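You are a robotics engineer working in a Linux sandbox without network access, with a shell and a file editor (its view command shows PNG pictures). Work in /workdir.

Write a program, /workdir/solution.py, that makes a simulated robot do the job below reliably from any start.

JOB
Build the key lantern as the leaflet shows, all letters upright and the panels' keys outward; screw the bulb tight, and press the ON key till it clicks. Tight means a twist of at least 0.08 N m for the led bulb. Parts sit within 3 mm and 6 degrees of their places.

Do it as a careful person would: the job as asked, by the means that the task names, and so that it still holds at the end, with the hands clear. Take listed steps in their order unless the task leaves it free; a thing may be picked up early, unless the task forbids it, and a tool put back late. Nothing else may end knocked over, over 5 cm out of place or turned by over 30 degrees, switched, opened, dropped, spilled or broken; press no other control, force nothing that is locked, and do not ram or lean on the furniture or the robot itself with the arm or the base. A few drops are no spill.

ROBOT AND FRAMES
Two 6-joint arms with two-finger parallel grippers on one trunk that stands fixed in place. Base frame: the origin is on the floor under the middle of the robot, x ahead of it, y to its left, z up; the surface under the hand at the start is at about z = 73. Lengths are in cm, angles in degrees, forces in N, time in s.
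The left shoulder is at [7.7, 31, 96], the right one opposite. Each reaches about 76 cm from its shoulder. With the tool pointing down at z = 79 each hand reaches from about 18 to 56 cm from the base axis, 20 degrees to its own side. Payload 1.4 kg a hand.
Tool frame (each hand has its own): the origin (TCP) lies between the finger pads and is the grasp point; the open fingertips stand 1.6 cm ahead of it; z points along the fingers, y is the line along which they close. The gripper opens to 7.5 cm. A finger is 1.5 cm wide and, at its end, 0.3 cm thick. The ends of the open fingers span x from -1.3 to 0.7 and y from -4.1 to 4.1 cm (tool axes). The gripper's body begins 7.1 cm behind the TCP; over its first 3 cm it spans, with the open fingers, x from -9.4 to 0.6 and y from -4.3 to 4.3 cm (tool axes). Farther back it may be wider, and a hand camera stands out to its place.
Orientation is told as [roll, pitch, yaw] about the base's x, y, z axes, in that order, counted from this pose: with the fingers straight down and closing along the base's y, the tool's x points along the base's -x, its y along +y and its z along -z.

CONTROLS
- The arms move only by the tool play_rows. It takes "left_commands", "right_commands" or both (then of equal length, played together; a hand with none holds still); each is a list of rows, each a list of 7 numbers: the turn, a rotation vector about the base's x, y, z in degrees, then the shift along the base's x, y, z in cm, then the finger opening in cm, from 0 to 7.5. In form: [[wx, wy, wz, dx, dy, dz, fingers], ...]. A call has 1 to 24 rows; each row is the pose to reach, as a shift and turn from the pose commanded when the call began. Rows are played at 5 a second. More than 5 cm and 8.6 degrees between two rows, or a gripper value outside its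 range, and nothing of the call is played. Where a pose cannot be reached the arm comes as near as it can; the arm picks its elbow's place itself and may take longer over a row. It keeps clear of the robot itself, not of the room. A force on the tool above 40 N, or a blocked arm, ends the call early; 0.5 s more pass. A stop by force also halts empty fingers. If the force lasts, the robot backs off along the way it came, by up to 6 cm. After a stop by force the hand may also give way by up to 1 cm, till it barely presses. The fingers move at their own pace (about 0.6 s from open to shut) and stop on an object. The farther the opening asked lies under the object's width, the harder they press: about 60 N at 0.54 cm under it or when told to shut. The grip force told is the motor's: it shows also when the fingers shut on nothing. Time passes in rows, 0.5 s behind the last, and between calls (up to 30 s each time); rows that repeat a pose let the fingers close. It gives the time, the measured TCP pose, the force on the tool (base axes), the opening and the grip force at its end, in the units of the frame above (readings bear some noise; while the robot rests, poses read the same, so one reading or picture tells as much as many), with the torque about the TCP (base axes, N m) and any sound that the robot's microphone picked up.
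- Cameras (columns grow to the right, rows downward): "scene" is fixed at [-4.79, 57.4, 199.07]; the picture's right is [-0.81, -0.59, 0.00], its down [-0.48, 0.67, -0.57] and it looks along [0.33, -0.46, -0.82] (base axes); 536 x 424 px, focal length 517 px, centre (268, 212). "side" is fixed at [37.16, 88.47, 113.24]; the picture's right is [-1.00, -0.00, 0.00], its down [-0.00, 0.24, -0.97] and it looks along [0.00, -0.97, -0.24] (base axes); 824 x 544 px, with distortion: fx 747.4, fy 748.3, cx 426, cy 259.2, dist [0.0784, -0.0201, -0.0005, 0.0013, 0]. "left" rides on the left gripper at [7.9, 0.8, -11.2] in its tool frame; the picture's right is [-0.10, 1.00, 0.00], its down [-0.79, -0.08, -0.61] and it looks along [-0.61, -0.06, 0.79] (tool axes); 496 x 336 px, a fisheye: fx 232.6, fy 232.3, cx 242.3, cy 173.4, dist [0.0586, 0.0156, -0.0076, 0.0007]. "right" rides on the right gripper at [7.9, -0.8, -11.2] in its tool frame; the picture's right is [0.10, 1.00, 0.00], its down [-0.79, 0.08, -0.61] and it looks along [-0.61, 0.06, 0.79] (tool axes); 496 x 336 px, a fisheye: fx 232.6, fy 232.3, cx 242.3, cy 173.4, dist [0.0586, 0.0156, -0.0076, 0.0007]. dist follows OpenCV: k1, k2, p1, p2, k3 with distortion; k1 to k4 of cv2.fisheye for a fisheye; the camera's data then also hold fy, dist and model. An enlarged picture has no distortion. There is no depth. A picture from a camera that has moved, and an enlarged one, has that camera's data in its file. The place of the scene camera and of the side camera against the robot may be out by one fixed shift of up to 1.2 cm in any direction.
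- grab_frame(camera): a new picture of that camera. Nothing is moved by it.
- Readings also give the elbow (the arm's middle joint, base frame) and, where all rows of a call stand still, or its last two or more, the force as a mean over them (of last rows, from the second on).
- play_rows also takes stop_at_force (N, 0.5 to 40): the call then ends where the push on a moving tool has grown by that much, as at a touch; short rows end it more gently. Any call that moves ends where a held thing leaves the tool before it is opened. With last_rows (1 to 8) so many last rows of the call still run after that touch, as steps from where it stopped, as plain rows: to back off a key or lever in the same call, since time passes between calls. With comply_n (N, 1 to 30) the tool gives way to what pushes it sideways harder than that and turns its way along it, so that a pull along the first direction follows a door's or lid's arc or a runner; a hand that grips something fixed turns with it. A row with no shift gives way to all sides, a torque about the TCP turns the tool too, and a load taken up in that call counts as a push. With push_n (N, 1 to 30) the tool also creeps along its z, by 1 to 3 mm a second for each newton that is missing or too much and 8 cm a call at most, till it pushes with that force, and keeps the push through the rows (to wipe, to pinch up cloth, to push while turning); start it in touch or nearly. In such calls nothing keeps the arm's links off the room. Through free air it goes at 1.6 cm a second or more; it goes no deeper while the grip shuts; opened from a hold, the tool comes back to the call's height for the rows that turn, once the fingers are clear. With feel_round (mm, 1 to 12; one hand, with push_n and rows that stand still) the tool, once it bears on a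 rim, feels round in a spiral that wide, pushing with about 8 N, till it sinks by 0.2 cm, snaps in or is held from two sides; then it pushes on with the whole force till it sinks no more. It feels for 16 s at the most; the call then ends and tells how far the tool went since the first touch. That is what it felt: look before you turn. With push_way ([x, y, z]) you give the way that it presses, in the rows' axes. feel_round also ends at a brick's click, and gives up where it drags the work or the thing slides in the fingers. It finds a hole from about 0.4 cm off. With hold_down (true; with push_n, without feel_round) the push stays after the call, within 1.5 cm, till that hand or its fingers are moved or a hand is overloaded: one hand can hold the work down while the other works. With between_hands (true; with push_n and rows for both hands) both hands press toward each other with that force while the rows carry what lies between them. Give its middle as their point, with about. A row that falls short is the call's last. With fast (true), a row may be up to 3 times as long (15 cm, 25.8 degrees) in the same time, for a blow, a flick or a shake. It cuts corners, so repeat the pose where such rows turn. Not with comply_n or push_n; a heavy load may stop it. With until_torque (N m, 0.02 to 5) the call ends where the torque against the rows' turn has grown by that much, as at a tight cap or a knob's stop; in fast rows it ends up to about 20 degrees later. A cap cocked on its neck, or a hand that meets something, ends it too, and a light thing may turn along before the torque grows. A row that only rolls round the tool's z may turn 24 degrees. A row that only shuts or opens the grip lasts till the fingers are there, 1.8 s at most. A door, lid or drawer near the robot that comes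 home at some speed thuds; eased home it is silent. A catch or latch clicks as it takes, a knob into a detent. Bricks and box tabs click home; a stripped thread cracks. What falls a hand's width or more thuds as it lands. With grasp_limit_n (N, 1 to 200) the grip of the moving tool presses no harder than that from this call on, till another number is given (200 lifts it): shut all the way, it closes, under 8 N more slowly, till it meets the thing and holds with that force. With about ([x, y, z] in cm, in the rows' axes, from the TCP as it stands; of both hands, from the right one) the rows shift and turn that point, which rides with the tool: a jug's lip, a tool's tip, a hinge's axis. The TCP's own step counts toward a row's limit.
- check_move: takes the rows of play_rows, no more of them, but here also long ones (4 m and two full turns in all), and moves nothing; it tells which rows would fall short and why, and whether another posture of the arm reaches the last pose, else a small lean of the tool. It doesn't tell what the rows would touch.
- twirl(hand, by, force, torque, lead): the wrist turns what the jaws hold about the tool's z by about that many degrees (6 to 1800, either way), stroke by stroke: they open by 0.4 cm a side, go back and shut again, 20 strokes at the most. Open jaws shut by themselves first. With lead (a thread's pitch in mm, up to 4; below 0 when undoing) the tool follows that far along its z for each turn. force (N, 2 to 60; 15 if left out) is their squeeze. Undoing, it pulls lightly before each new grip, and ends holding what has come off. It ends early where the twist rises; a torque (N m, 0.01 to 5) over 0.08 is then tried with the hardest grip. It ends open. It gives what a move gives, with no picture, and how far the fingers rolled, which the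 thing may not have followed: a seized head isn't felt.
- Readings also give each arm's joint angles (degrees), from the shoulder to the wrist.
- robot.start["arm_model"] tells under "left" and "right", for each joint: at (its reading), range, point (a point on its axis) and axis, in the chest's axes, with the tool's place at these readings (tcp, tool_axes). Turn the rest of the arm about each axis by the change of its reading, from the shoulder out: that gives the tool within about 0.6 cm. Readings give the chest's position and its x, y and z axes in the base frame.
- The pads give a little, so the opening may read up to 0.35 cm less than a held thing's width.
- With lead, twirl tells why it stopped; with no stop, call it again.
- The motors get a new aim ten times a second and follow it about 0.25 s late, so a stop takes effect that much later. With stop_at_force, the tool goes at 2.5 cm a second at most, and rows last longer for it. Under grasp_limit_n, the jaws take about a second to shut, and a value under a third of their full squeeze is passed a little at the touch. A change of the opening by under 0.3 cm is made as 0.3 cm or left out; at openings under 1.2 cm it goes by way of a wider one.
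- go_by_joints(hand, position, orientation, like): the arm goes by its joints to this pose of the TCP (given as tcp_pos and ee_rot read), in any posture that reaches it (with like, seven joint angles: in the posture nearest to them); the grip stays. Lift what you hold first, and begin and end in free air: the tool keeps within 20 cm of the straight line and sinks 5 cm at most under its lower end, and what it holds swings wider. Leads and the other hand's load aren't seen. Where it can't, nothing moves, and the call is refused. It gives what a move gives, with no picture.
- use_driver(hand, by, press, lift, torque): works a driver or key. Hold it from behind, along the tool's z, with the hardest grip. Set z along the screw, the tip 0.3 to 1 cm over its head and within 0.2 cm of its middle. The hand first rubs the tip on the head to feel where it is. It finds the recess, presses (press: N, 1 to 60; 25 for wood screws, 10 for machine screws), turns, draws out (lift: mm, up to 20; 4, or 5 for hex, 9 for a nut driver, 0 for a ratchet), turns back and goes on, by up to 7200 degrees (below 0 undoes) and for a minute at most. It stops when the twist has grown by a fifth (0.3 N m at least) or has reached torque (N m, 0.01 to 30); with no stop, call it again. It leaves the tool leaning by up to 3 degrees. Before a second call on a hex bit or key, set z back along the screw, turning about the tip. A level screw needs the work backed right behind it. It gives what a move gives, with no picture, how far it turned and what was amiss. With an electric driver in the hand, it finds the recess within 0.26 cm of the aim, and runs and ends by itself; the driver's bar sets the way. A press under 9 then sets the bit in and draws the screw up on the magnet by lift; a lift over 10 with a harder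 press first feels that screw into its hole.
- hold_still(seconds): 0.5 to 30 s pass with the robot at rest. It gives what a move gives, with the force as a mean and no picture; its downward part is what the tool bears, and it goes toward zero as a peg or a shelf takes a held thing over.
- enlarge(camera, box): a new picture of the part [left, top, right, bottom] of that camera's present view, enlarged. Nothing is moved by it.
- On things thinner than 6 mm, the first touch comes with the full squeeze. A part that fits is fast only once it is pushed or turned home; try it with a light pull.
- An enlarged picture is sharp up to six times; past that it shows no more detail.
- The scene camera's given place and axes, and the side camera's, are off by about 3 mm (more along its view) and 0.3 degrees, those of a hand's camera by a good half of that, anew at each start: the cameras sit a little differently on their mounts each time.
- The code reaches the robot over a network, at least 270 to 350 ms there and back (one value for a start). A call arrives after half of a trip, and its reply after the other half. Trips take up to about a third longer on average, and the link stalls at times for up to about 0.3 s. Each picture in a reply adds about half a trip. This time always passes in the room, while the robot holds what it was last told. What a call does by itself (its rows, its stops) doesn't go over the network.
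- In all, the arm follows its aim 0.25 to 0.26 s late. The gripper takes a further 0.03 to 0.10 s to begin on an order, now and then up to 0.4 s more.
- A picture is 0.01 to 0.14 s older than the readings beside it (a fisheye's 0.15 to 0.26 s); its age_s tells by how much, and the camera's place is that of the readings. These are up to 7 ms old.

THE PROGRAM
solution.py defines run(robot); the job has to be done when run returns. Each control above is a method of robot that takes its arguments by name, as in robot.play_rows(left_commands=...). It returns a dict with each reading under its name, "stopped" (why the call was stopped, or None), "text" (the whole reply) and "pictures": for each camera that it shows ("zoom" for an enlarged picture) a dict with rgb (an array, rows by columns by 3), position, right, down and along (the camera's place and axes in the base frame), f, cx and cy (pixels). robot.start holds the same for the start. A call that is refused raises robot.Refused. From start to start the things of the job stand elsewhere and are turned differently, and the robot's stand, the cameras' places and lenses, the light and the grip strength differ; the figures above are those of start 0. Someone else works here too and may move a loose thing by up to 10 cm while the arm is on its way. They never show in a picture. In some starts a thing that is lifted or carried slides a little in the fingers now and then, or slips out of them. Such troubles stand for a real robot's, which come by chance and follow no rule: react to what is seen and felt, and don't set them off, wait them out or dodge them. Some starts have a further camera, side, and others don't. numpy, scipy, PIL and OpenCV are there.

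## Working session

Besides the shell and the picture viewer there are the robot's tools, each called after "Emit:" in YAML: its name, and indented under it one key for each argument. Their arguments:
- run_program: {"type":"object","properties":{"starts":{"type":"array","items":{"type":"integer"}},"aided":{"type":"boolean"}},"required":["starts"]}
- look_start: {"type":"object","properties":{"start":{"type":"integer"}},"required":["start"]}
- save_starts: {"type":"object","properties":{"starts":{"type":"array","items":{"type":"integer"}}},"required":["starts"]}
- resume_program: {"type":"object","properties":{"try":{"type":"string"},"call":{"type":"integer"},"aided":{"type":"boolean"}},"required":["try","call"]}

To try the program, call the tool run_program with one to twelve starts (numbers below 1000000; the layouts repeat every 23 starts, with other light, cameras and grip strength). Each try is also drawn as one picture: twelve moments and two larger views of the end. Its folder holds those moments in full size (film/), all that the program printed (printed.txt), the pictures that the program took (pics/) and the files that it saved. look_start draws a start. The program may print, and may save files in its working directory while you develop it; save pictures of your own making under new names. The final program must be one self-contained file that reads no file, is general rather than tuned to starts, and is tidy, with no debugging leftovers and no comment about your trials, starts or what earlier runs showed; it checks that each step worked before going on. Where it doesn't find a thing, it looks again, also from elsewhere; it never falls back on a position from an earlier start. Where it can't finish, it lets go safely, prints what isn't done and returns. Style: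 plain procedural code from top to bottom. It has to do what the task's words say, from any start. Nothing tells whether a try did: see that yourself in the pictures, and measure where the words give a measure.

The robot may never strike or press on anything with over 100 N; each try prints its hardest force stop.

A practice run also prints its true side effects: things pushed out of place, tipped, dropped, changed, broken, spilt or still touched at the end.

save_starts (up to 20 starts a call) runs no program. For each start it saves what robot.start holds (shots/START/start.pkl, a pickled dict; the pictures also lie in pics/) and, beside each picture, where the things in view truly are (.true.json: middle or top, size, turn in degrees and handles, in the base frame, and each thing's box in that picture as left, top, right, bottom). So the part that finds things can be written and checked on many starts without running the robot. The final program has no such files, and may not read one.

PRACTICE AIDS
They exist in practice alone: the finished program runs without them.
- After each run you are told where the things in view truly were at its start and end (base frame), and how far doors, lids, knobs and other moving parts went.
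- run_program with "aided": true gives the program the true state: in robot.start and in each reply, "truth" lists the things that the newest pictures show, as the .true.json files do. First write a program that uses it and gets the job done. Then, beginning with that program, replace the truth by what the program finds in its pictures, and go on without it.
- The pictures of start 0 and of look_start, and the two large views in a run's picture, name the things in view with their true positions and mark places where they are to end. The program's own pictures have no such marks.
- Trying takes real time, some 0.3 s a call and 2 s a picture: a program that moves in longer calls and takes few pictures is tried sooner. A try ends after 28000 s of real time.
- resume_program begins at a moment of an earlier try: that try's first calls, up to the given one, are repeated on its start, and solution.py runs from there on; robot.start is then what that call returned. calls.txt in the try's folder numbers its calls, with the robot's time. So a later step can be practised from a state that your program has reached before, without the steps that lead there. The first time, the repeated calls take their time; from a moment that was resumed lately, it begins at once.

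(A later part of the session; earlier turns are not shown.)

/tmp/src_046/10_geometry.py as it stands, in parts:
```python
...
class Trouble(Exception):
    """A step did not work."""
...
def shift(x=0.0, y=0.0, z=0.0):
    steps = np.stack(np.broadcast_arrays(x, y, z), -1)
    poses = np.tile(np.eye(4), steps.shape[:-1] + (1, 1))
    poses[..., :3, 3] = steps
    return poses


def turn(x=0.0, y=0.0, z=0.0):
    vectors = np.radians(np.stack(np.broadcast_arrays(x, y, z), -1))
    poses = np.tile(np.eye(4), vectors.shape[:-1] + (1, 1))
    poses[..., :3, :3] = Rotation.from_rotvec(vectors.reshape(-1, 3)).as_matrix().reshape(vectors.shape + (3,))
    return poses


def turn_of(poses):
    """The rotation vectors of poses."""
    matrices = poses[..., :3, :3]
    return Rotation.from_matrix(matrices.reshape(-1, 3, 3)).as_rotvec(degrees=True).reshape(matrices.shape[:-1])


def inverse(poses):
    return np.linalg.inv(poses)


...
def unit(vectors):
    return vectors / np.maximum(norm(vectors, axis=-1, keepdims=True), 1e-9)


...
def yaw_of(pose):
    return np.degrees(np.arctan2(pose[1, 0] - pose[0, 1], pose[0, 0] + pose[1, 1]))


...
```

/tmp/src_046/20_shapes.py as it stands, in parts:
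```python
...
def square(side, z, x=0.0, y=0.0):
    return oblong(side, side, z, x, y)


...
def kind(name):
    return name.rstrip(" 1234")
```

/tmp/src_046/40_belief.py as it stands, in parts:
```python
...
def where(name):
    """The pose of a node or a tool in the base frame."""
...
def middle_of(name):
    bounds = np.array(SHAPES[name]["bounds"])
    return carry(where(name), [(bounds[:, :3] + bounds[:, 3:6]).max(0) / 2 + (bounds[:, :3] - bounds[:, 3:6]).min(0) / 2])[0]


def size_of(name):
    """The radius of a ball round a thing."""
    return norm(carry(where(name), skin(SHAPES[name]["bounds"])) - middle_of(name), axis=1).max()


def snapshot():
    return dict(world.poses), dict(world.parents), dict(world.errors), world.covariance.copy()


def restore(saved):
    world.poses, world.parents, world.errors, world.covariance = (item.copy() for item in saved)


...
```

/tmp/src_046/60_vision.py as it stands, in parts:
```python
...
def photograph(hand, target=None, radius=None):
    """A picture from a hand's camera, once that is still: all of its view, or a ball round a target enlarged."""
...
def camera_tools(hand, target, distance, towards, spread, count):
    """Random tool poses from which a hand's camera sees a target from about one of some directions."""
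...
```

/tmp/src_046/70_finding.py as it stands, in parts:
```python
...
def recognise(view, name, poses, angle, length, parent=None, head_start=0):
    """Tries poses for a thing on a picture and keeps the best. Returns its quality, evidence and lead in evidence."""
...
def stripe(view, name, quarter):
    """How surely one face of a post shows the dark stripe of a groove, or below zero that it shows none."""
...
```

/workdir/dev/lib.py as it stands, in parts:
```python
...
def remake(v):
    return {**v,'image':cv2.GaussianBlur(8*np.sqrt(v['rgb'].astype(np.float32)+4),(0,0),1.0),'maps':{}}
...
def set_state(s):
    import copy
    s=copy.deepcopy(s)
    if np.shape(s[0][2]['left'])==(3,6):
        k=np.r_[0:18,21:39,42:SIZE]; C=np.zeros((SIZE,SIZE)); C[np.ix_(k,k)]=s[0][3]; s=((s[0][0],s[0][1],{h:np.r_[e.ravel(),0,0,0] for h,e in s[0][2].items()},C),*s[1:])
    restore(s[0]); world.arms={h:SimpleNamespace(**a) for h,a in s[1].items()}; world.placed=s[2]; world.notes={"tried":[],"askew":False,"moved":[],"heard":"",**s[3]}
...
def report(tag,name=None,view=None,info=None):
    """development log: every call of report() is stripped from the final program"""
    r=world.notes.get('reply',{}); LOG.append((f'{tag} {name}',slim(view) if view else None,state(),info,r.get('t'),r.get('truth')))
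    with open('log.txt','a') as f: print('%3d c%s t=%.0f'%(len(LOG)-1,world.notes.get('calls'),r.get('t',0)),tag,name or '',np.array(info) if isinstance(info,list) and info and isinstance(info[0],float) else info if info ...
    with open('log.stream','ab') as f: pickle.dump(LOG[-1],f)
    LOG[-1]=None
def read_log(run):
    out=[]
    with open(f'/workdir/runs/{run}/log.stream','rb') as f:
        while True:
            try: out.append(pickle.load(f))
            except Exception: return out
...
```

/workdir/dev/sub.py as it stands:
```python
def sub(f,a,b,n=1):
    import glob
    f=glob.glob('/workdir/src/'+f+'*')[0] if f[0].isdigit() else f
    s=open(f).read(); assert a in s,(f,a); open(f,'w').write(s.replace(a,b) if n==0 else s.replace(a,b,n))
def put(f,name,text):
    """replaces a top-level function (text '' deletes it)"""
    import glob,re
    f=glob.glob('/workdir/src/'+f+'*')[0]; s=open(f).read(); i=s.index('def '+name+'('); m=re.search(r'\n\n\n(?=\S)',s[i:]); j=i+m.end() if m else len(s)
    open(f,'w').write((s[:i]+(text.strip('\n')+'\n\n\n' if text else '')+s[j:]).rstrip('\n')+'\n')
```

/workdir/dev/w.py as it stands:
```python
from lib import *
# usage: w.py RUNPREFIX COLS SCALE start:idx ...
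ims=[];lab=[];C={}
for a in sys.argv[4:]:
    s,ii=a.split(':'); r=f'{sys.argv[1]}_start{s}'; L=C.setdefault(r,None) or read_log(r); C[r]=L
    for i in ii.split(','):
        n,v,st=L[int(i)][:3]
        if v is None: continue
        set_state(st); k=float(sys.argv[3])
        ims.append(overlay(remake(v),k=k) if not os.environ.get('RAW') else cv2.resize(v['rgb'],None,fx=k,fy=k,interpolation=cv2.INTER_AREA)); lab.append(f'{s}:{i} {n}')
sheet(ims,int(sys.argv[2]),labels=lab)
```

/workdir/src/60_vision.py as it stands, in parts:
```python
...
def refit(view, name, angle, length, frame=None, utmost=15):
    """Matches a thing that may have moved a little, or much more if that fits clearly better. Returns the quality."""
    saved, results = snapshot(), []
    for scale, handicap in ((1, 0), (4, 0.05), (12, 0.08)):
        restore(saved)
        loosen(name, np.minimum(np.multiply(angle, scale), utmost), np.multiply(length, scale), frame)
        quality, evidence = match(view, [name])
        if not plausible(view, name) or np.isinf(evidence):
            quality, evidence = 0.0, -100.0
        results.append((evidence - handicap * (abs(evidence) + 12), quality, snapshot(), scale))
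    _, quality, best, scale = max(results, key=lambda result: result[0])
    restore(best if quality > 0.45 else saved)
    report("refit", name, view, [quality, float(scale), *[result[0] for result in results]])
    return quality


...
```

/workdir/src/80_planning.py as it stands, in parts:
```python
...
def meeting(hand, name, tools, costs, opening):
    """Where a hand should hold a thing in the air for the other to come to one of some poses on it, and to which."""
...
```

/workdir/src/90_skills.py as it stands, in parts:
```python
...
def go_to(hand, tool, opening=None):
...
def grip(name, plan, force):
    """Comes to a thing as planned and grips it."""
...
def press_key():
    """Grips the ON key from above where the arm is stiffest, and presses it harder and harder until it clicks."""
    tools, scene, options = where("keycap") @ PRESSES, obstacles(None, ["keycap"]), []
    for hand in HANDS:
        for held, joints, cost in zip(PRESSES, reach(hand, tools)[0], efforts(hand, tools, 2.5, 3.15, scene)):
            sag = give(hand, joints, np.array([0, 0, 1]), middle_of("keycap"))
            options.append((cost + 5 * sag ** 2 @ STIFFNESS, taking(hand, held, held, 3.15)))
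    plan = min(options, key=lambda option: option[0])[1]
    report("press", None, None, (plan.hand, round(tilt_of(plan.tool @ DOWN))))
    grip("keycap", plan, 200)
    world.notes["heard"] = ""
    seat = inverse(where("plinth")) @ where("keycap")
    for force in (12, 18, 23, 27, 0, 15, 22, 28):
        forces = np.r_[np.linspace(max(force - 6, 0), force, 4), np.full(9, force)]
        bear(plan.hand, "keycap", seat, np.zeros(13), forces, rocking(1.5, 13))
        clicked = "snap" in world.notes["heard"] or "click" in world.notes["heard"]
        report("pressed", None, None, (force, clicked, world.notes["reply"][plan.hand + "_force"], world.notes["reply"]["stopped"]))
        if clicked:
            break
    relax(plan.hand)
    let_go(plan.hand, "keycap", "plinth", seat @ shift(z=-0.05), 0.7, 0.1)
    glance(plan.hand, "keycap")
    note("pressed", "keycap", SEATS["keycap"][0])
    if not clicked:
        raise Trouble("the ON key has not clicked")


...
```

View /workdir/m.png

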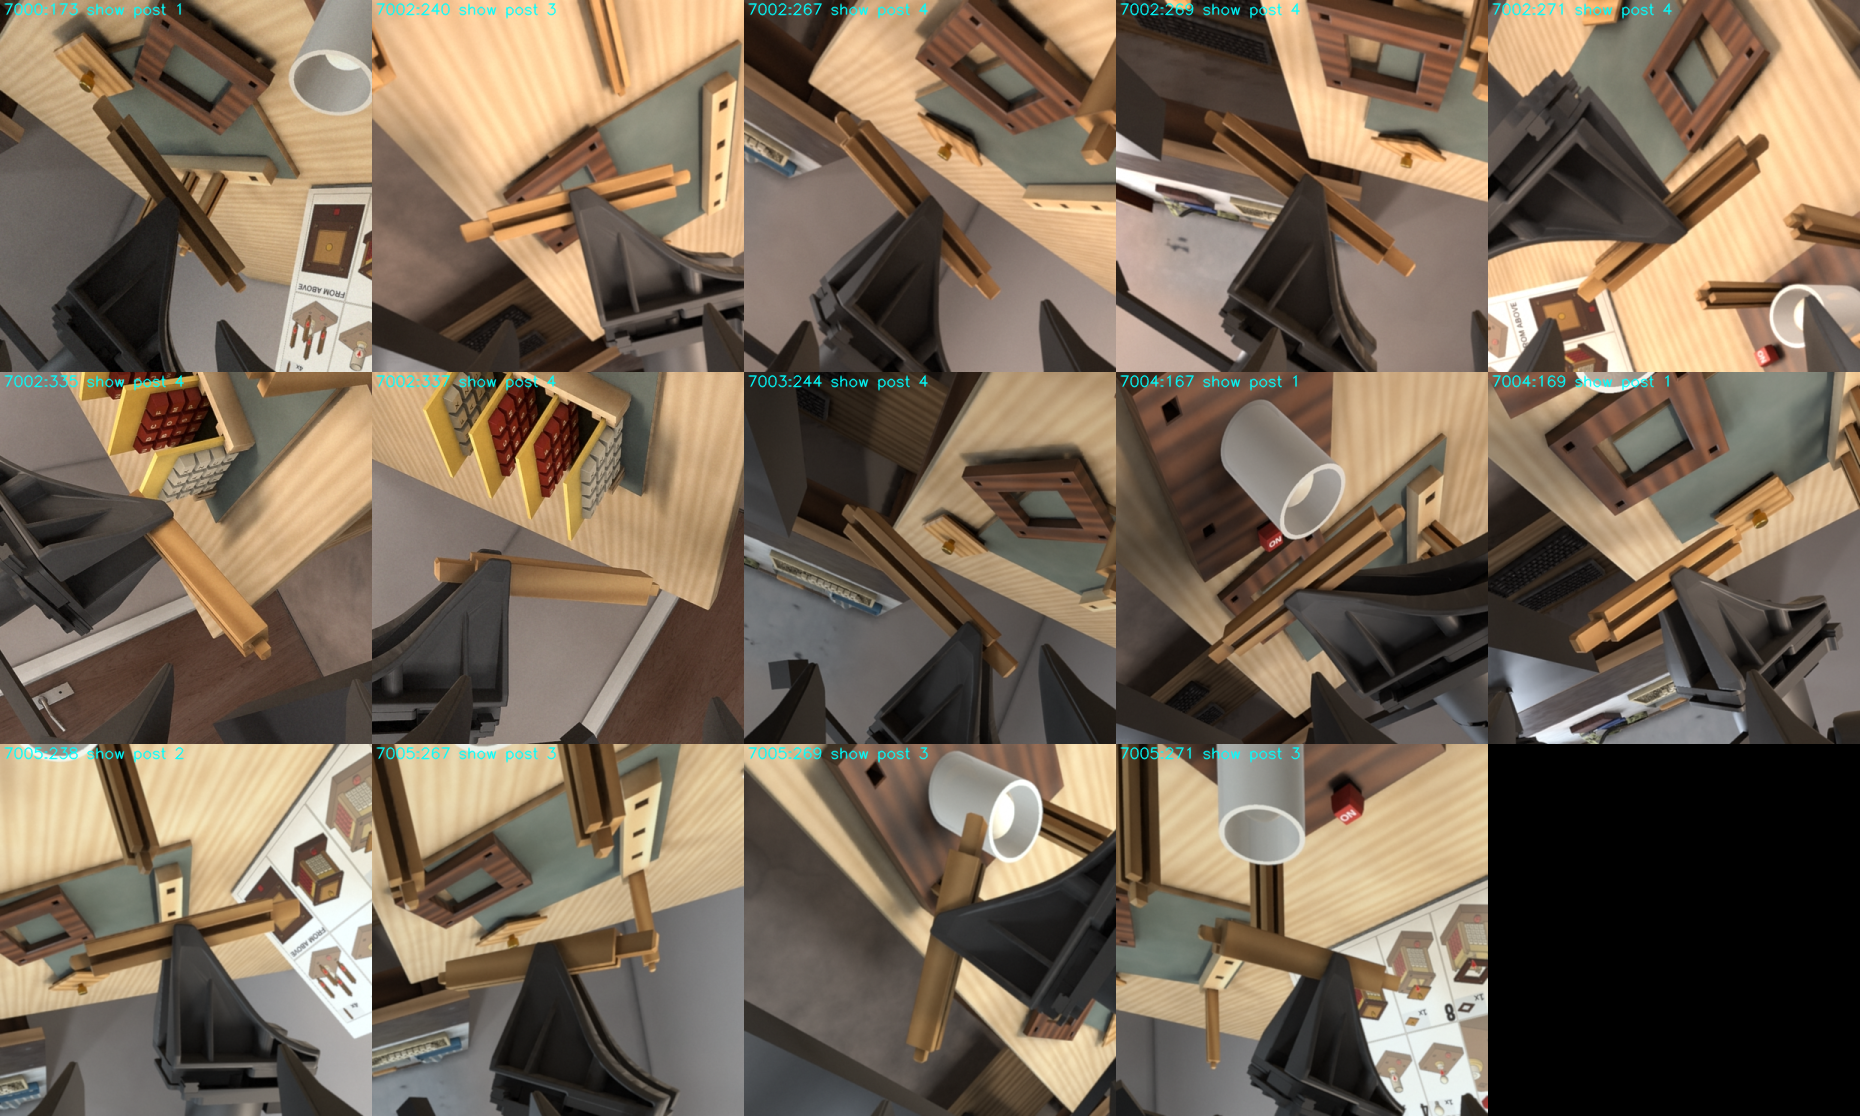

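```bash
cd /workdir/dev; cat lib.py | sed -n 1,200p | grep -n "def " ; cat > z.py <<'E'
from lib import *
import glob
ims=[];lab=[]
FL=shift(z=5.6)@turn(x=[0,127.279],y=[0,127.279])@shift(z=-5.6)
for d in sorted(glob.glob('/workdir/runs/0[45]*_start*')):
    if not os.path.exists(d+'/log.txt'): continue
    idx=[int(l.split()[0]) for l in open(d+'/log.txt') if ' show post' in l]
    if not idx: continue
    r=d.split('/')[-1]; L=read_log(r)
    for i in idx:
        n,v,st=L[i][:3]; set_state(st); v=remake(v); name=n.split('show ')[1]; hand=world.parents[name]
        s=[stripe(v,name,q) for q in QUARTERS]; eye=where(CAMERAS[v['hand']])[:3,3]
        f=[unit(eye-middle_of(name))@(where(name)@q)[:3,0] for q in QUARTERS]
        g=sum(x*(world.poses[name]@q)[:3,0] for x,q in zip(s,QUARTERS))
        sc=(g@(world.poses[name]@QUARTERS)[:,:3,:2]).min(1)
        P=where(name); q,e,lead=recognise(v,name,P@QUARTERS[sc.argmax()]@FL,4,.4,hand)
        s2=[stripe(v,name,q_) for q_ in QUARTERS]
        print(r,i,name,'facing',np.round(f,2),'stripes',np.round(s),'tool',g.round(),'best',sc.argmax(),sc.max().round(),'flip',(P[:3,2]@where(name)[:3,2]).round(),round(q,2),round(lead,1),np.round(s2))
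E
OMP_NUM_THREADS=1 python3 z.py
```

```text
6:def overlay(view,names=None,k=1.5):
16:def sheet(ims,cols=3,path='/workdir/m.png',labels=None):
22:def remake(v):
24:def slim(v): return {k:x for k,x in v.items() if k not in('image','maps','colours')}
25:def state():
29:def set_state(s):
36:def layout_truth(s):
44:def mid(n): return carry(where(n),[MID.get(n) or MID[n.split()[0]]])[0]
45:def true_pose(n,t): return shift(*t['centre'])@turn(z=t['yaw'])@shift(*-np.array(MID.get(n) or MID[n.split()[0]]))
47:def report(tag,name=None,view=None,info=None):
53:def read_log(run):
61:    def __init__(s,r,n=0): s.__dict__.update(r=r,n=n,start=r.start,Refused=r.Refused)
62:    def __getattr__(s,k):
63:        def f(**a):
68:def begin(robot):
043_start401 223 post 2 facing [ 0.28  0.96 -0.28 -0.96] stripes [ 0. 12. -0. -0.] tool [ 0. 12.  0.] best 0 0.0 flip -1.0 0.78 5.0 [10. 10. -0. -0.]
043_start402 207 post 3 facing [-0.87 -0.17  0.87  0.17] stripes [-0. -0. -7. -0.] tool [ 0. -7. -0.] best 0 -0.0 flip 1.0 0.82 10.0 [-0. -0. -7. -0.]
044_start413 211 post 2 facing [-1.    0.02  1.   -0.02] stripes [-0. -0. -8. -0.] tool [-0. -8.  1.] best 3 -0.0 flip -1.0 0.73 2.6 [ -0.  -0. -10.  -0.]
044_start413 213 post 2 facing [-1.    0.03  1.   -0.03] stripes [ -0.  -0. -10.  -0.] tool [  0. -10.   0.] best 0 -0.0 flip 1.0 0.78 3.8 [ -0.  -0. -10.  -0.]
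044_start415 263 post 4 facing [-0.53 -0.42  0.53  0.42] stripes [ -0.  -0. -11. -12.] tool [ -0. -11. -12.] best 0 11.0 flip 1.0 0.88 8.2 [ -0.  -0. -11. -12.]
044_start420 175 post 1 facing [ 0.83  0.04 -0.83 -0.04] stripes [11. -0.  0. -0.] tool [-0. 11.  0.] best 0 0.0 flip 1.0 0.85 9.9 [11. -0.  0. -0.]
050_start7000 173 post 1 facing [ 0.99  0.02 -0.99 -0.02] stripes [ 9. -0.  0. -0.] tool [-0.  9. -0.] best 0 0.0 flip 1.0 0.93 18.8 [ 9. -0.  0. -0.]
050_start7002 240 post 3 facing [ 0.03  1.   -0.03 -1.  ] stripes [-0.  8. -0.  0.] tool [-0.  8.  0.] best 1 0.0 flip 1.0 0.83 2.9 [ 8. -0.  0. -0.]
050_start7002 267 post 4 facing [ 0.96 -0.02 -0.96  0.02] stripes [ 7. -0.  0. -0.] tool [ 0.  7. -1.] best 0 -0.0 flip 1.0 0.76 7.4 [ 7. -0.  0. -0.]
050_start7002 269 post 4 facing [ 0.05  0.97 -0.05 -0.97] stripes [-0.  8. -0.  0.] tool [1. 8. 0.] best 0 0.0 flip -1.0 0.77 4.2 [ 8. -0.  0. -0.]
050_start7002 271 post 4 facing [ 0.27  0.93 -0.27 -0.93] stripes [ 0.  7. -0. -0.] tool [ 0.  7. -0.] best 0 0.0 flip 1.0 0.73 16.5 [ 0.  7. -0. -0.]
050_start7002 335 post 4 facing [-0.79 -0.15  0.79  0.15] stripes [  0.  -0. -11.  -0.] tool [ 0. 11.  0.] best 3 -0.0 flip 1.0 0.67 8.7 [ -0.   0.  -0. -10.]
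050_start7002 337 post 4 facing [-0.24 -0.91  0.24  0.91] stripes [ -0.  -0.  -0. -11.] tool [ 0. 11.  0.] best 0 0.0 flip 1.0 0.85 10.4 [ -0.  -0.  -0. -11.]
050_start7003 244 post 4 facing [-0.3   0.92  0.3  -0.92] stripes [ -0.  12. -10.  -0.] tool [ -0.  12. -10.] best 0 10.0 flip 1.0 0.79 12.1 [ -0.  12. -11.  -0.]
050_start7004 167 post 1 facing [ 0.87 -0.38 -0.87  0.38] stripes [  6.  -0.  -0. -10.] tool [  0.   6. -10.] best 0 6.0 flip 1.0 0.87 10.7 [  6.  -0.  -0. -10.]
050_start7004 169 post 1 facing [ 0.77 -0.22 -0.77  0.22] stripes [ 5. -0. -0. -0.] tool [0. 5. 0.] best 0 0.0 flip 1.0 0.8 10.6 [ 5. -0. -0. -0.]
050_start7005 238 post 2 facing [-0.13  0.97  0.13 -0.97] stripes [-0.  8. -0.  0.] tool [ 0.  8. -0.] best 0 0.0 flip -1.0 0.79 5.0 [ 9. -0.  0. -0.]
050_start7005 267 post 3 facing [-0.9   0.22  0.9  -0.22] stripes [ 0.  0. -8. -0.] tool [-0. -8. -0.] best 0 -0.0 flip 1.0 0.76 3.8 [ 0.  0. -8. -0.]
050_start7005 269 post 3 facing [-0.28 -0.96  0.28  0.96] stripes [-0. -0.  0. -9.] tool [ 0. -9.  0.] best 0 0.0 flip 1.0 0.7 10.5 [-0. -0.  0. -9.]
050_start7005 271 post 3 facing [ 0.02 -0.86 -0.02  0.86] stripes [-0. -0. -0. -9.] tool [-0. -9.  0.] best 0 0.0 flip 1.0 0.82 21.4 [-0. -0. -0. -9.]
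```

```bash
cd /workdir/dev; cat > /tmp/e.py <<'E'
from sub import *
put('90','show','''def read_grooves(view, name):
    """Turns a held post's believed pose by its stripes, and then maybe end for end. Returns how clear both are."""
    stripes = np.array([stripe(view, name, quarter) for quarter in QUARTERS])
    stripes -= np.roll(stripes, 2)
    scores = np.minimum(stripes, np.roll(stripes, -1))
    poses = where(name) @ QUARTERS[scores.argmax()] @ LIKENESSES["post"][[0, 7]]
    return min(scores.max(), recognise(view, name, poses, 4, 0.4, world.parents[name])[2])


def show(hand, name):
    """Holds a panel's front or two faces of a post before the other hand's camera, until it is clear which way round it is."""
    other, sides = OTHER[hand], np.array([(0, -1, 0)]) if name in PANELS else unit(square(1, 0))
    for _ in range(5):
        tools = camera_tools(other, (0, 0, 5.5), 24, sides, 0.25, 400)
        ways = unit((tools @ world.poses[CAMERAS[other]])[:, :3, 3] - (0, 0, 5.5))
        blocked = (ways @ inverse(world.poses[name])[:3, 2] < -0.3) | (name in POSTS) & (np.abs(ways[:, :2]).min(1) < 0.5)
        tool, best = meeting(hand, name, tools, np.where(blocked, np.inf, 0), 7.5)
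        go_to(hand, tool)
        go_to(other, where(name) @ tools[best], 7.5)
        view, saved = photograph(other, middle_of(name), size_of(name) + 3), snapshot()
        quality, _, lead = recognise(view, name, where(name) @ LIKENESSES[kind(name)], 4, 0.4, hand)
        report("show", name, view, [quality, lead, *[stripe(view, name, quarter) for quarter in QUARTERS]])
        if quality < 0.55:
            restore(saved)
        elif (lead if name in PANELS else read_grooves(view, name)) > 4:
            return
    raise Trouble(f"cannot make out how the {name} is held")
''')
sub('90','''    grip("keycap", plan, 200)
    world.notes["heard"] = ""
''','''    grip("keycap", plan, 200)
''')
E
PYTHONPATH=. python3 /tmp/e.py; cat > z.py <<'E'
from lib import *
for i,L in enumerate(LIKENESSES['post']): print(i,L[:3,0].round(),L[:3,1].round(),L[:3,2].round())
E
python3 z.py; cd ..; sed -n '253,322p' runs/050_start7000/log.txt | cut -c1-150
```

```text
0 [1. 0. 0.] [0. 1. 0.] [0. 0. 1.]
1 [0. 1. 0.] [-1.  0.  0.] [0. 0. 1.]
2 [-1.  0.  0.] [-0. -1.  0.] [0. 0. 1.]
3 [-0. -1.  0.] [ 1. -0.  0.] [0. 0. 1.]
4 [1. 0. 0.] [ 0. -1.  0.] [ 0. -0. -1.]
5 [ 0. -1.  0.] [-1. -0.  0.] [ 0. -0. -1.]
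6 [-1. -0.  0.] [-0.  1. -0.] [ 0. -0. -1.]
7 [-0.  1. -0.] [ 1.  0. -0.] [ 0. -0. -1.]
252 c440 t=896 plan panel 1 ('left', 27, 17, 25)
253 c445 t=908 round panel board [  0.71   0.79 216.76]
254 c446 t=908 refit panel 1 [ 0.88  1.   85.6  81.96 56.54]
255 c448 t=911 refit panel 1 [ 0.79  1.   34.35 31.7  30.87]
256 c452 t=918 closed panel 1 [ 0.34  0.15  0.2   0.21 -0.41 -0.17  0.37]
257 c454 t=920 refit panel 1 [ 0.85  1.   30.33 28.24 27.02]
258 c454 t=920 onward panel 1 11.0
259 c457 t=929 refit panel 1 [ 0.86  1.   30.83 28.61 27.4 ]
260 c457 t=929 doubt panel 1 [ 0.04 -0.01 -1.  ]
261 c460 t=935 swings panel 1 [ 0.81 15.33  0.92 20.03  0.34]
262 c460 t=935 second panel 1 [-0.03 -0.06  0.02 -0.52  0.29  0.24]
263 c460 t=935 doubt panel 1 [ 0.03 -0.99  0.1 ]
264 c462 t=940 refit panel 1 [ 0.83  1.   29.49 28.56 27.24]
265 c466 t=945 refit panel 1 [ 0.85  1.   31.35 28.64 27.36]
266 c469 t=950 hover panel 1 [ 0.05  0.16 12.63 -0.   -0.1  -0.17]
267 c470 t=954 landed panel 1 [ 0.12 -0.08 10.27 -0.2  -0.45  0.01]
268 c471 t=954 refit panel 1 [ 0.86  1.   28.58 26.81 25.57]
269 c471 t=954 seen panel 1 [ 0.13 -0.06 10.29 -0.1  -0.4   0.14]
270 c472 t=957 sunk panel 1 [ 0.18 -0.05  7.2  -0.35 -0.56 -0.18]
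271 c473 t=959 sunk panel 1 [ 0.11  0.08  4.55  0.04 -0.14  0.21]
272 c474 t=961 sunk panel 1 [ 0.05  0.03  1.94 -0.02  0.07 -0.37]
273 c475 t=964 sunk panel 1 [ 0.08  0.12  0.07 -0.02 -0.   -0.1 ]
274 c479 t=968 refit panel 1 [ 0.82 12.   14.48 14.72 23.29]
275 c482 t=974 refit panel 1 [ 0.78  1.   17.26 16.09 15.46]
276 c484 t=978 refit panel 1 [ 0.75 12.   36.65 21.62 37.71]
277 c487 t=983 wide left 
278 c489 t=987 wide left 
279 c491 t=991 wide left 
280 c493 t=996 wide left 
281 c496 t=1007 wide right 
282 c497 t=1007 identify panel 1 [ 0.19 -4.09  0.  ]
283 c499 t=1012 wide right 
284 c500 t=1012 identify panel 1 [0.48 1.28 0.  ]
285 c501 t=1012 identify panel 1 [ 0.32 -7.7   0.  ]
286 c503 t=1018 wide right 
287 c505 t=1022 wide right 
288 c506 t=1022 identify panel 1 [ 0.17 -7.19  0.  ]
289 c509 t=1033 wide left 
290 c511 t=1037 wide left 
291 c513 t=1041 wide left 
292 c515 t=1046 wide left 
293 c518 t=1056 wide right 
294 c519 t=1056 identify panel 1 [ 0.33 -5.5   0.  ]
295 c521 t=1061 wide right 
296 c522 t=1061 identify panel 1 [ 0.4  -0.78  1.  ]
297 c524 t=1066 wide right 
298 c526 t=1070 wide right 
299 c527 t=1070 identify panel 1 [0.6  4.47 0.  ]
300 c528 t=1070 identify panel 1 [0.54 9.25 0.  ]
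301 c532 t=1084 wide left 
302 c534 t=1088 wide left 
303 c536 t=1093 wide left 
304 c538 t=1098 wide left 
305 c542 t=1110 wide right 
306 c544 t=1113 wide right 
307 c546 t=1118 wide right 
308 c548 t=1123 wide right 
309 c552 t=1135 wide left 
310 c554 t=1138 wide left 
311 c556 t=1142 wide left 
312 c558 t=1148 wide left 
313 c563 t=1160 wide right 
314 c565 t=1164 wide right 
315 c567 t=1167 wide right 
316 c569 t=1172 wide right 
317 c570 t=1172 identify panel 1 [ 0.01 -2.1   0.  ]
318 c571 t=1172 identify panel 1 [ 0.3  -8.34  0.  ]
319 c571 t=1172 TROUBLE panel 1 cannot find the panel 1
320 c573 t=1178 identify plinth [  0.68 109.86   0.  ]
321 c575 t=1182 identify plinth [  0.67 108.46   0.  ]
```

```bash
cd /workdir/dev; python3 w.py 050 3 1.2 7000:274,275,276; cp ../m.png /tmp/a.png; RAW=1 python3 w.py 050 3 1.2 7000:274,275,276; cp ../m.png /tmp/b.png; python3 - <<'E'
import cv2,numpy as np
cv2.imwrite('/workdir/m.png',np.vstack([cv2.imread('/tmp/a.png'),cv2.imread('/tmp/b.png')]))
E
cat > z.py <<'E'
from lib import *
L=read_log('050_start7000')
for i in (273,274,275,276):
    n,v,st=L[i][:3]; set_state(st); P=world.poses['panel 1']; print(i,world.parents['panel 1'],P[:3,3].round(2),turn_of(P).round(1), where('plinth')[:3,3].round(2),yaw_of(where('plinth')).round(1))
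E
python3 z.py
```

```text
273 left [4.12 0.02 9.45] [-175.7   -0.2   38.8] [42.03 -3.28 76.26] 172.8
274 plinth [ 1.36 -4.52  1.06] [ 2.7 -2.7  0.2] [42.03 -3.28 76.26] 172.8
275 plinth [ 0.81 -4.96  0.72] [ 0.1 -3.7  0.8] [42.04 -3.28 76.26] 172.8
276 plinth [-0.48 -4.87 -0.02] [1.2 3.4 0.4] [42.04 -3.27 76.26] 172.8
```

View /workdir/m.png

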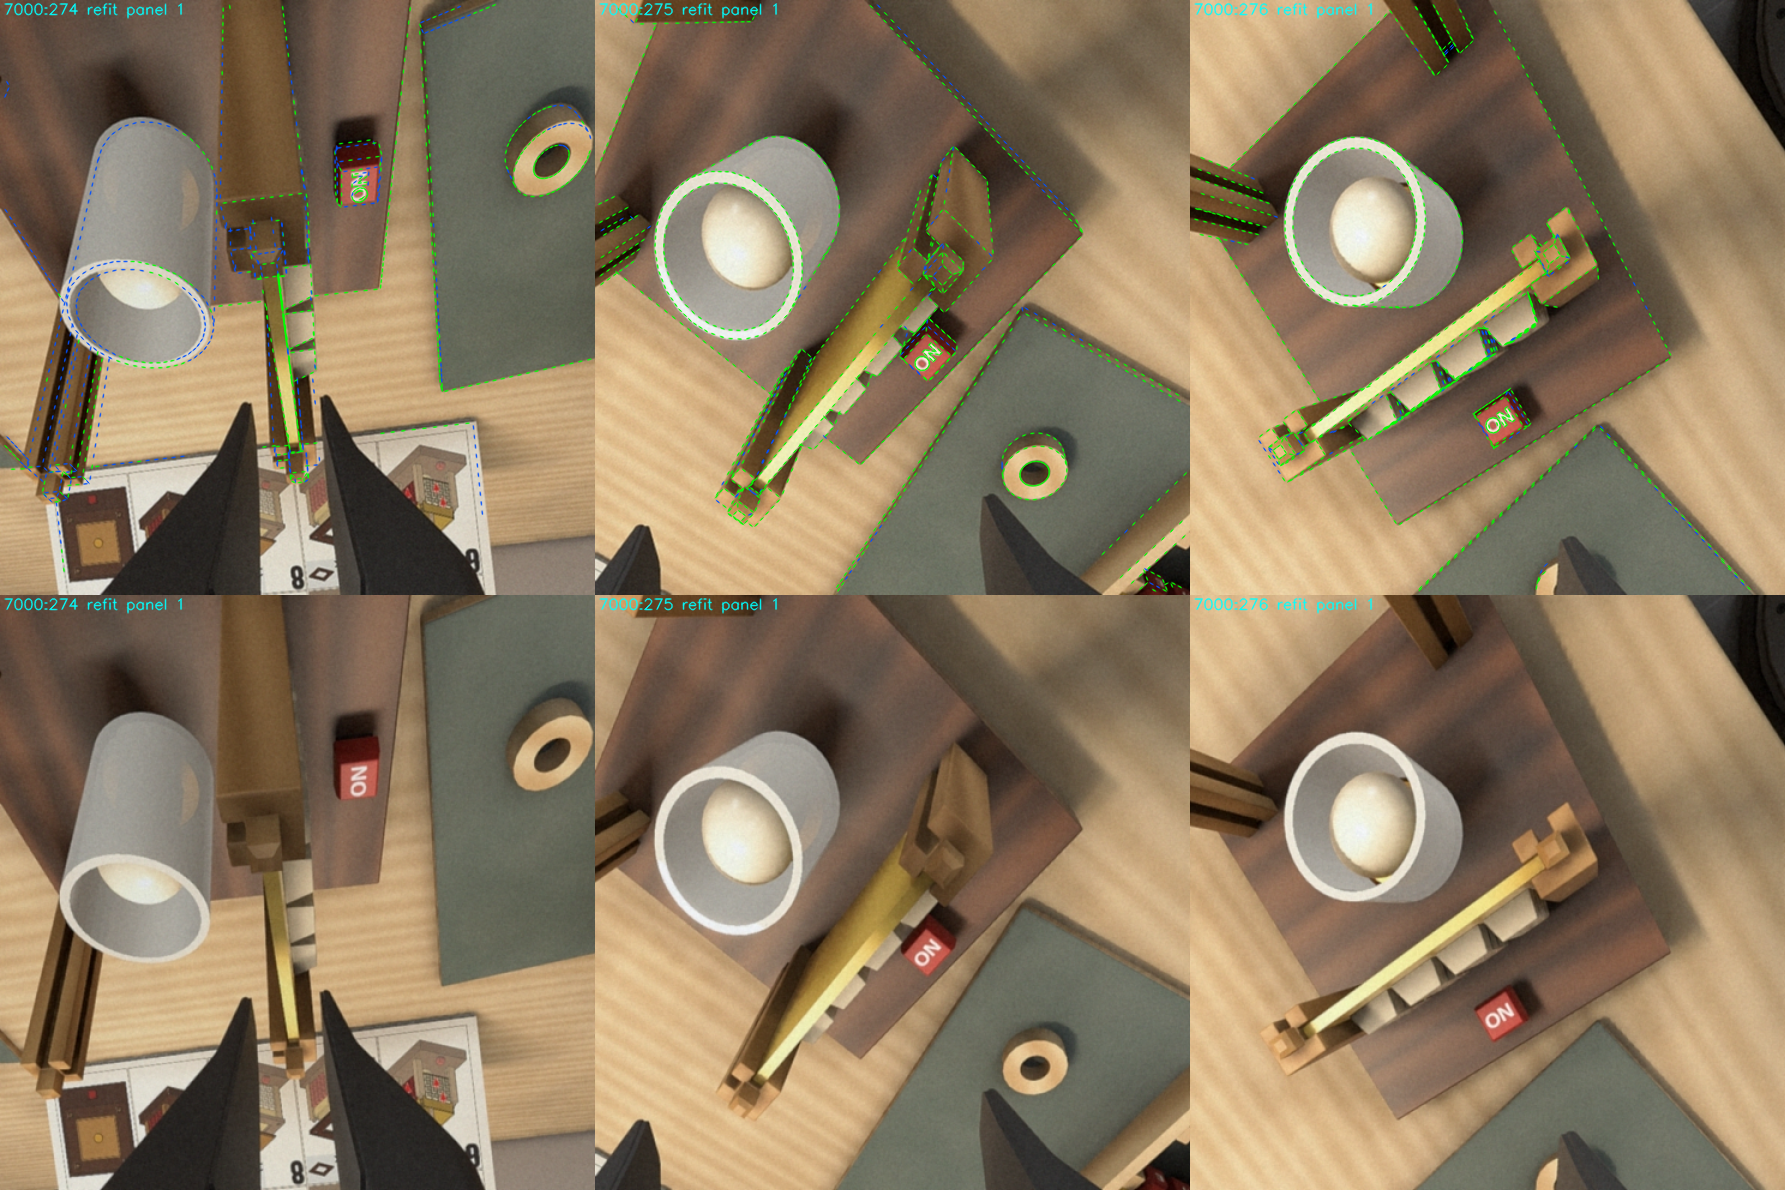

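```bash
cd /workdir/dev; cat > /tmp/e.py <<'E'
from sub import *
sub('60','''    saved, results = snapshot(), []
    for scale, handicap in''','''    saved, results = snapshot(), []
    if name in RACKED and world.parents[name] == "plinth":  # in its hole or grooves it may stand high, but hardly aside
        angle, length = 0.3 * angle, length * np.array([0.2, 0.2, 1])
    for scale, handicap in''')
sub('70','''< 0.6:
                return
            restore(saved)
''','''< 0.6:
                return
            if quality > 0.7:
                continue
            restore(saved)
''')
E
PYTHONPATH=. python3 /tmp/e.py; cd ..; sed -n '143,184p' runs/050_start7003/log.txt | cut -c1-150;  sed -n '273,326p' runs/050_start7002/log.txt | cut -c1-150
```

```text
142 c283 t=604 plan tube ('right', 6, 2, 0)
143 c287 t=610 refit tube [ 0.92  1.   24.39 22.69 21.6 ]
144 c291 t=616 refit tube [ 0.92  1.   24.74 22.92 21.83]
145 c293 t=620 closed tube [ 4.95 -0.01 -0.02 -0.12  0.07  0.21 -0.11]
146 c295 t=623 refit tube [ 0.95  1.   15.87 14.52 14.  ]
147 c295 t=623 onward tube 4.0
148 c298 t=631 refit tube [ 0.92  1.   14.84 13.66 12.87]
149 c300 t=634 refit tube [ 0.92  1.   14.99 13.63 12.86]
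150 c300 t=634 doubt tube [ 0.11 -0.79 -0.61]
151 c302 t=639 swings tube [ 0.91 14.53  0.75  9.62  0.23]
152 c302 t=639 second tube [ 0.01 -0.   -0.03 -0.09 -0.1  -0.12]
153 c302 t=639 doubt tube [ 0.11 -0.79 -0.61]
154 c303 t=644 TROUBLE tube the plinth is not as it was
155 c306 t=655 identify plinth [ 0.77 58.76  0.  ]
156 c306 t=655 onward tube 4.0
157 c310 t=669 refit tube [ 0.96  1.   16.06 14.65 13.76]
158 c314 t=676 refit tube [ 0.95  1.   15.89 14.5  13.66]
159 c317 t=680 hover tube [ 0.04  0.13  1.4   0.15 -0.09  0.14]
160 c318 t=683 landed tube [ 0.16  0.22  0.74  0.29 -0.24  0.09]
161 c319 t=683 refit tube [ 0.93  1.   15.49 14.12 13.28]
162 c319 t=683 seen tube [ 0.25  0.33  0.89  0.5  -0.18  0.17]
163 c320 t=687 nudged tube [ 0.21  0.22  0.9   0.38 -0.6  -0.38]
164 c321 t=687 refit tube [ 0.93  1.   15.31 13.93 13.1 ]
165 c321 t=687 seen tube [ 0.28  0.29  0.89  0.35 -0.5  -0.27]
166 c322 t=690 nudged tube [ 0.19  0.25  0.88  0.38 -0.59  0.17]
167 c323 t=690 refit tube [ 0.93  1.   15.41 14.05 13.23]
168 c323 t=690 seen tube [ 0.27  0.29  0.89  0.35 -0.44  0.22]
169 c325 t=694 refit tube [ 0.95  1.   15.97 14.58 13.72]
170 c325 t=694 doubt tube [ 0.03 -0.59 -0.8 ]
171 c327 t=700 swings tube [0.87 4.89 0.72 3.04 0.21]
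172 c327 t=700 second tube [-0.02  0.    0.04  0.04  0.08  0.12]
173 c327 t=700 doubt tube [ 0.03 -0.99  0.16]
174 c329 t=705 refit tube [ 0.93  1.   15.42 14.1  13.31]
175 c332 t=709 refit tube [ 0.95  1.   16.1  14.7  13.9 ]
176 c335 t=714 hover tube [-0.15 -0.13  1.1  -0.29  0.4   0.13]
177 c336 t=717 landed tube [-0.11 -0.    0.   -0.03  0.09 -0.18]
178 c337 t=717 refit tube [ 0.92  1.   15.11 13.77 12.96]
179 c337 t=717 seen tube [-0.02 -0.    0.06 -0.14  0.21 -0.22]
180 c338 t=720 sunk tube [-0.22  0.05 -0.03  0.03  0.1   0.01]
181 c342 t=726 refit tube [ 0.96  1.   26.39 24.54 23.39]
182 c342 t=726 left tube [-0.02 -0.    0.11 -0.32  0.05  0.01]
183 c342 t=726 DONE tube 
272 c485 t=986 meeting post 4 [38.99 19.19  2.12 47.74  2.89 94.37]
273 c488 t=998 refit post 4 [ 0.78  1.   18.93 17.44 12.69]
274 c491 t=1005 round panel board [  0.71   0.69 121.26]
275 c492 t=1005 refit post 4 [ 0.84  1.   21.   19.45 18.44]
276 c496 t=1010 refit post 4 [ 0.83  1.   20.7  19.14 18.19]
277 c498 t=1015 closed post 4 [ 1.74 -0.13 -0.07 -0.02  0.12 -0.01 -0.31]
278 c502 t=1023 refit post 4 [ 0.78  1.   16.05 13.93 13.7 ]
279 c502 t=1023 left post 4 [-5.83 -7.06 15.18  7.32 51.96 94.16]
280 c502 t=1023 onward post 4 5.0
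281 c505 t=1031 refit post 4 [ 0.81  1.   16.5  13.69 16.36]
282 c509 t=1036 refit post 4 [ 0.87  4.   16.89 17.07 16.2 ]
283 c512 t=1040 hover post 4 [ 0.12  0.23  2.28  0.43 -0.16  0.02]
284 c513 t=1043 landed post 4 [-0.14  0.07  1.31  0.    0.27  0.  ]
285 c514 t=1043 refit post 4 [ 0.86  1.   17.27 15.87 15.01]
286 c514 t=1043 seen post 4 [-0.09 -0.07  1.37 -0.17  0.26  0.09]
287 c515 t=1046 sunk post 4 [-0.11  0.15 -0.6   0.38  0.17 -0.1 ]
288 c518 t=1050 refit post 4 [ 0.88  1.   19.12 17.49 16.64]
289 c518 t=1050 doubt post 4 [ 0.04 -1.    0.05]
290 c521 t=1057 swings post 4 [ 0.63 14.44  0.68 18.85  8.31]
291 c521 t=1057 second post 4 [ 0.37 -0.03 -0.77  0.35 -1.59 -3.44]
292 c521 t=1057 doubt post 4 [ 0.15  0.17 -0.99]
293 c524 t=1067 swings post 4 [ 0.85 38.66  0.87 40.72  2.44]
294 c524 t=1067 second post 4 [ 0.05  0.01  0.11 -1.01  0.14 -0.19]
295 c524 t=1067 doubt post 4 [ 0.02 -1.    0.09]
296 c526 t=1073 refit post 4 [ 0.83  4.   10.66 15.43 14.75]
297 c530 t=1078 refit post 4 [ 0.85  1.   17.48 16.67 15.67]
298 c533 t=1082 hover post 4 [ 0.05  0.2   2.36  0.24 -0.09 -0.26]
299 c534 t=1085 landed post 4 [-0.03  0.1   1.12  0.03  0.08  0.09]
300 c535 t=1085 refit post 4 [ 0.85  1.   16.56 15.25 14.4 ]
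301 c535 t=1085 seen post 4 [-0.18  0.08  1.17 -0.04  0.05 -0.52]
302 c536 t=1088 sunk post 4 [-0.16  0.1  -0.55  0.39  0.    0.04]
303 c539 t=1091 refit post 4 [ 0.87  1.   18.37 17.21 16.3 ]
304 c543 t=1096 refit post 4 [ 0.87  1.   18.49 17.   16.09]
305 c544 t=1098 hover post 4 [ 0.01  0.06  2.45  0.09  0.12 -0.02]
306 c545 t=1100 landed post 4 [ 0.   -0.06  1.32 -0.23  0.2   0.01]
307 c546 t=1100 refit post 4 [ 0.87  1.   17.87 16.44 15.55]
308 c546 t=1100 seen post 4 [-0.05 -0.1   1.4  -0.31  0.18 -0.16]
309 c547 t=1104 sunk post 4 [-0.27  0.32 -0.6   0.5   0.33 -0.08]
310 c550 t=1107 refit post 4 [ 0.9   1.   19.89 18.3  17.63]
311 c550 t=1107 doubt post 4 [ 0.04 -1.    0.05]
312 c552 t=1114 swings post 4 [ 0.61 10.75  0.81 22.99  4.36]
313 c552 t=1114 second post 4 [ 0.39 -0.03 -0.94  0.86 -1.65 -3.23]
314 c552 t=1114 doubt post 4 [ 0.17  0.03 -1.  ]
315 c554 t=1121 swings post 4 [ 0.87 43.19  0.91 49.48  5.37]
316 c554 t=1121 second post 4 [ 0.77 -0.11  0.27 -1.02 -0.96  0.74]
317 c554 t=1121 doubt post 4 [ 0.09 -1.    0.01]
318 c558 t=1134 TROUBLE post 4 the plinth is not as it was
319 c561 t=1143 identify plinth [ 0.61 78.28  0.  ]
320 c565 t=1155 identify plinth [ 0.6  81.93  0.  ]
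321 c567 t=1160 identify plinth [  0.7  109.02   0.  ]
322 c569 t=1165 refit post 4 [  0.23  12.   -30.33 -33.05 -12.89]
323 c571 t=1169 refit post 4 [  0.28  12.   -25.76 -18.64 -17.69]
324 c573 t=1169 identify post 4 [ 0.89 58.14  0.  ]
325 c575 t=1175 identify post 4 [ 0.92 59.17  0.  ]
```

```bash
cd /workdir/dev; python3 w.py 050 4 0.95 7002:71,267,269,271,285,291,293,324
```

```text
(no output)
```

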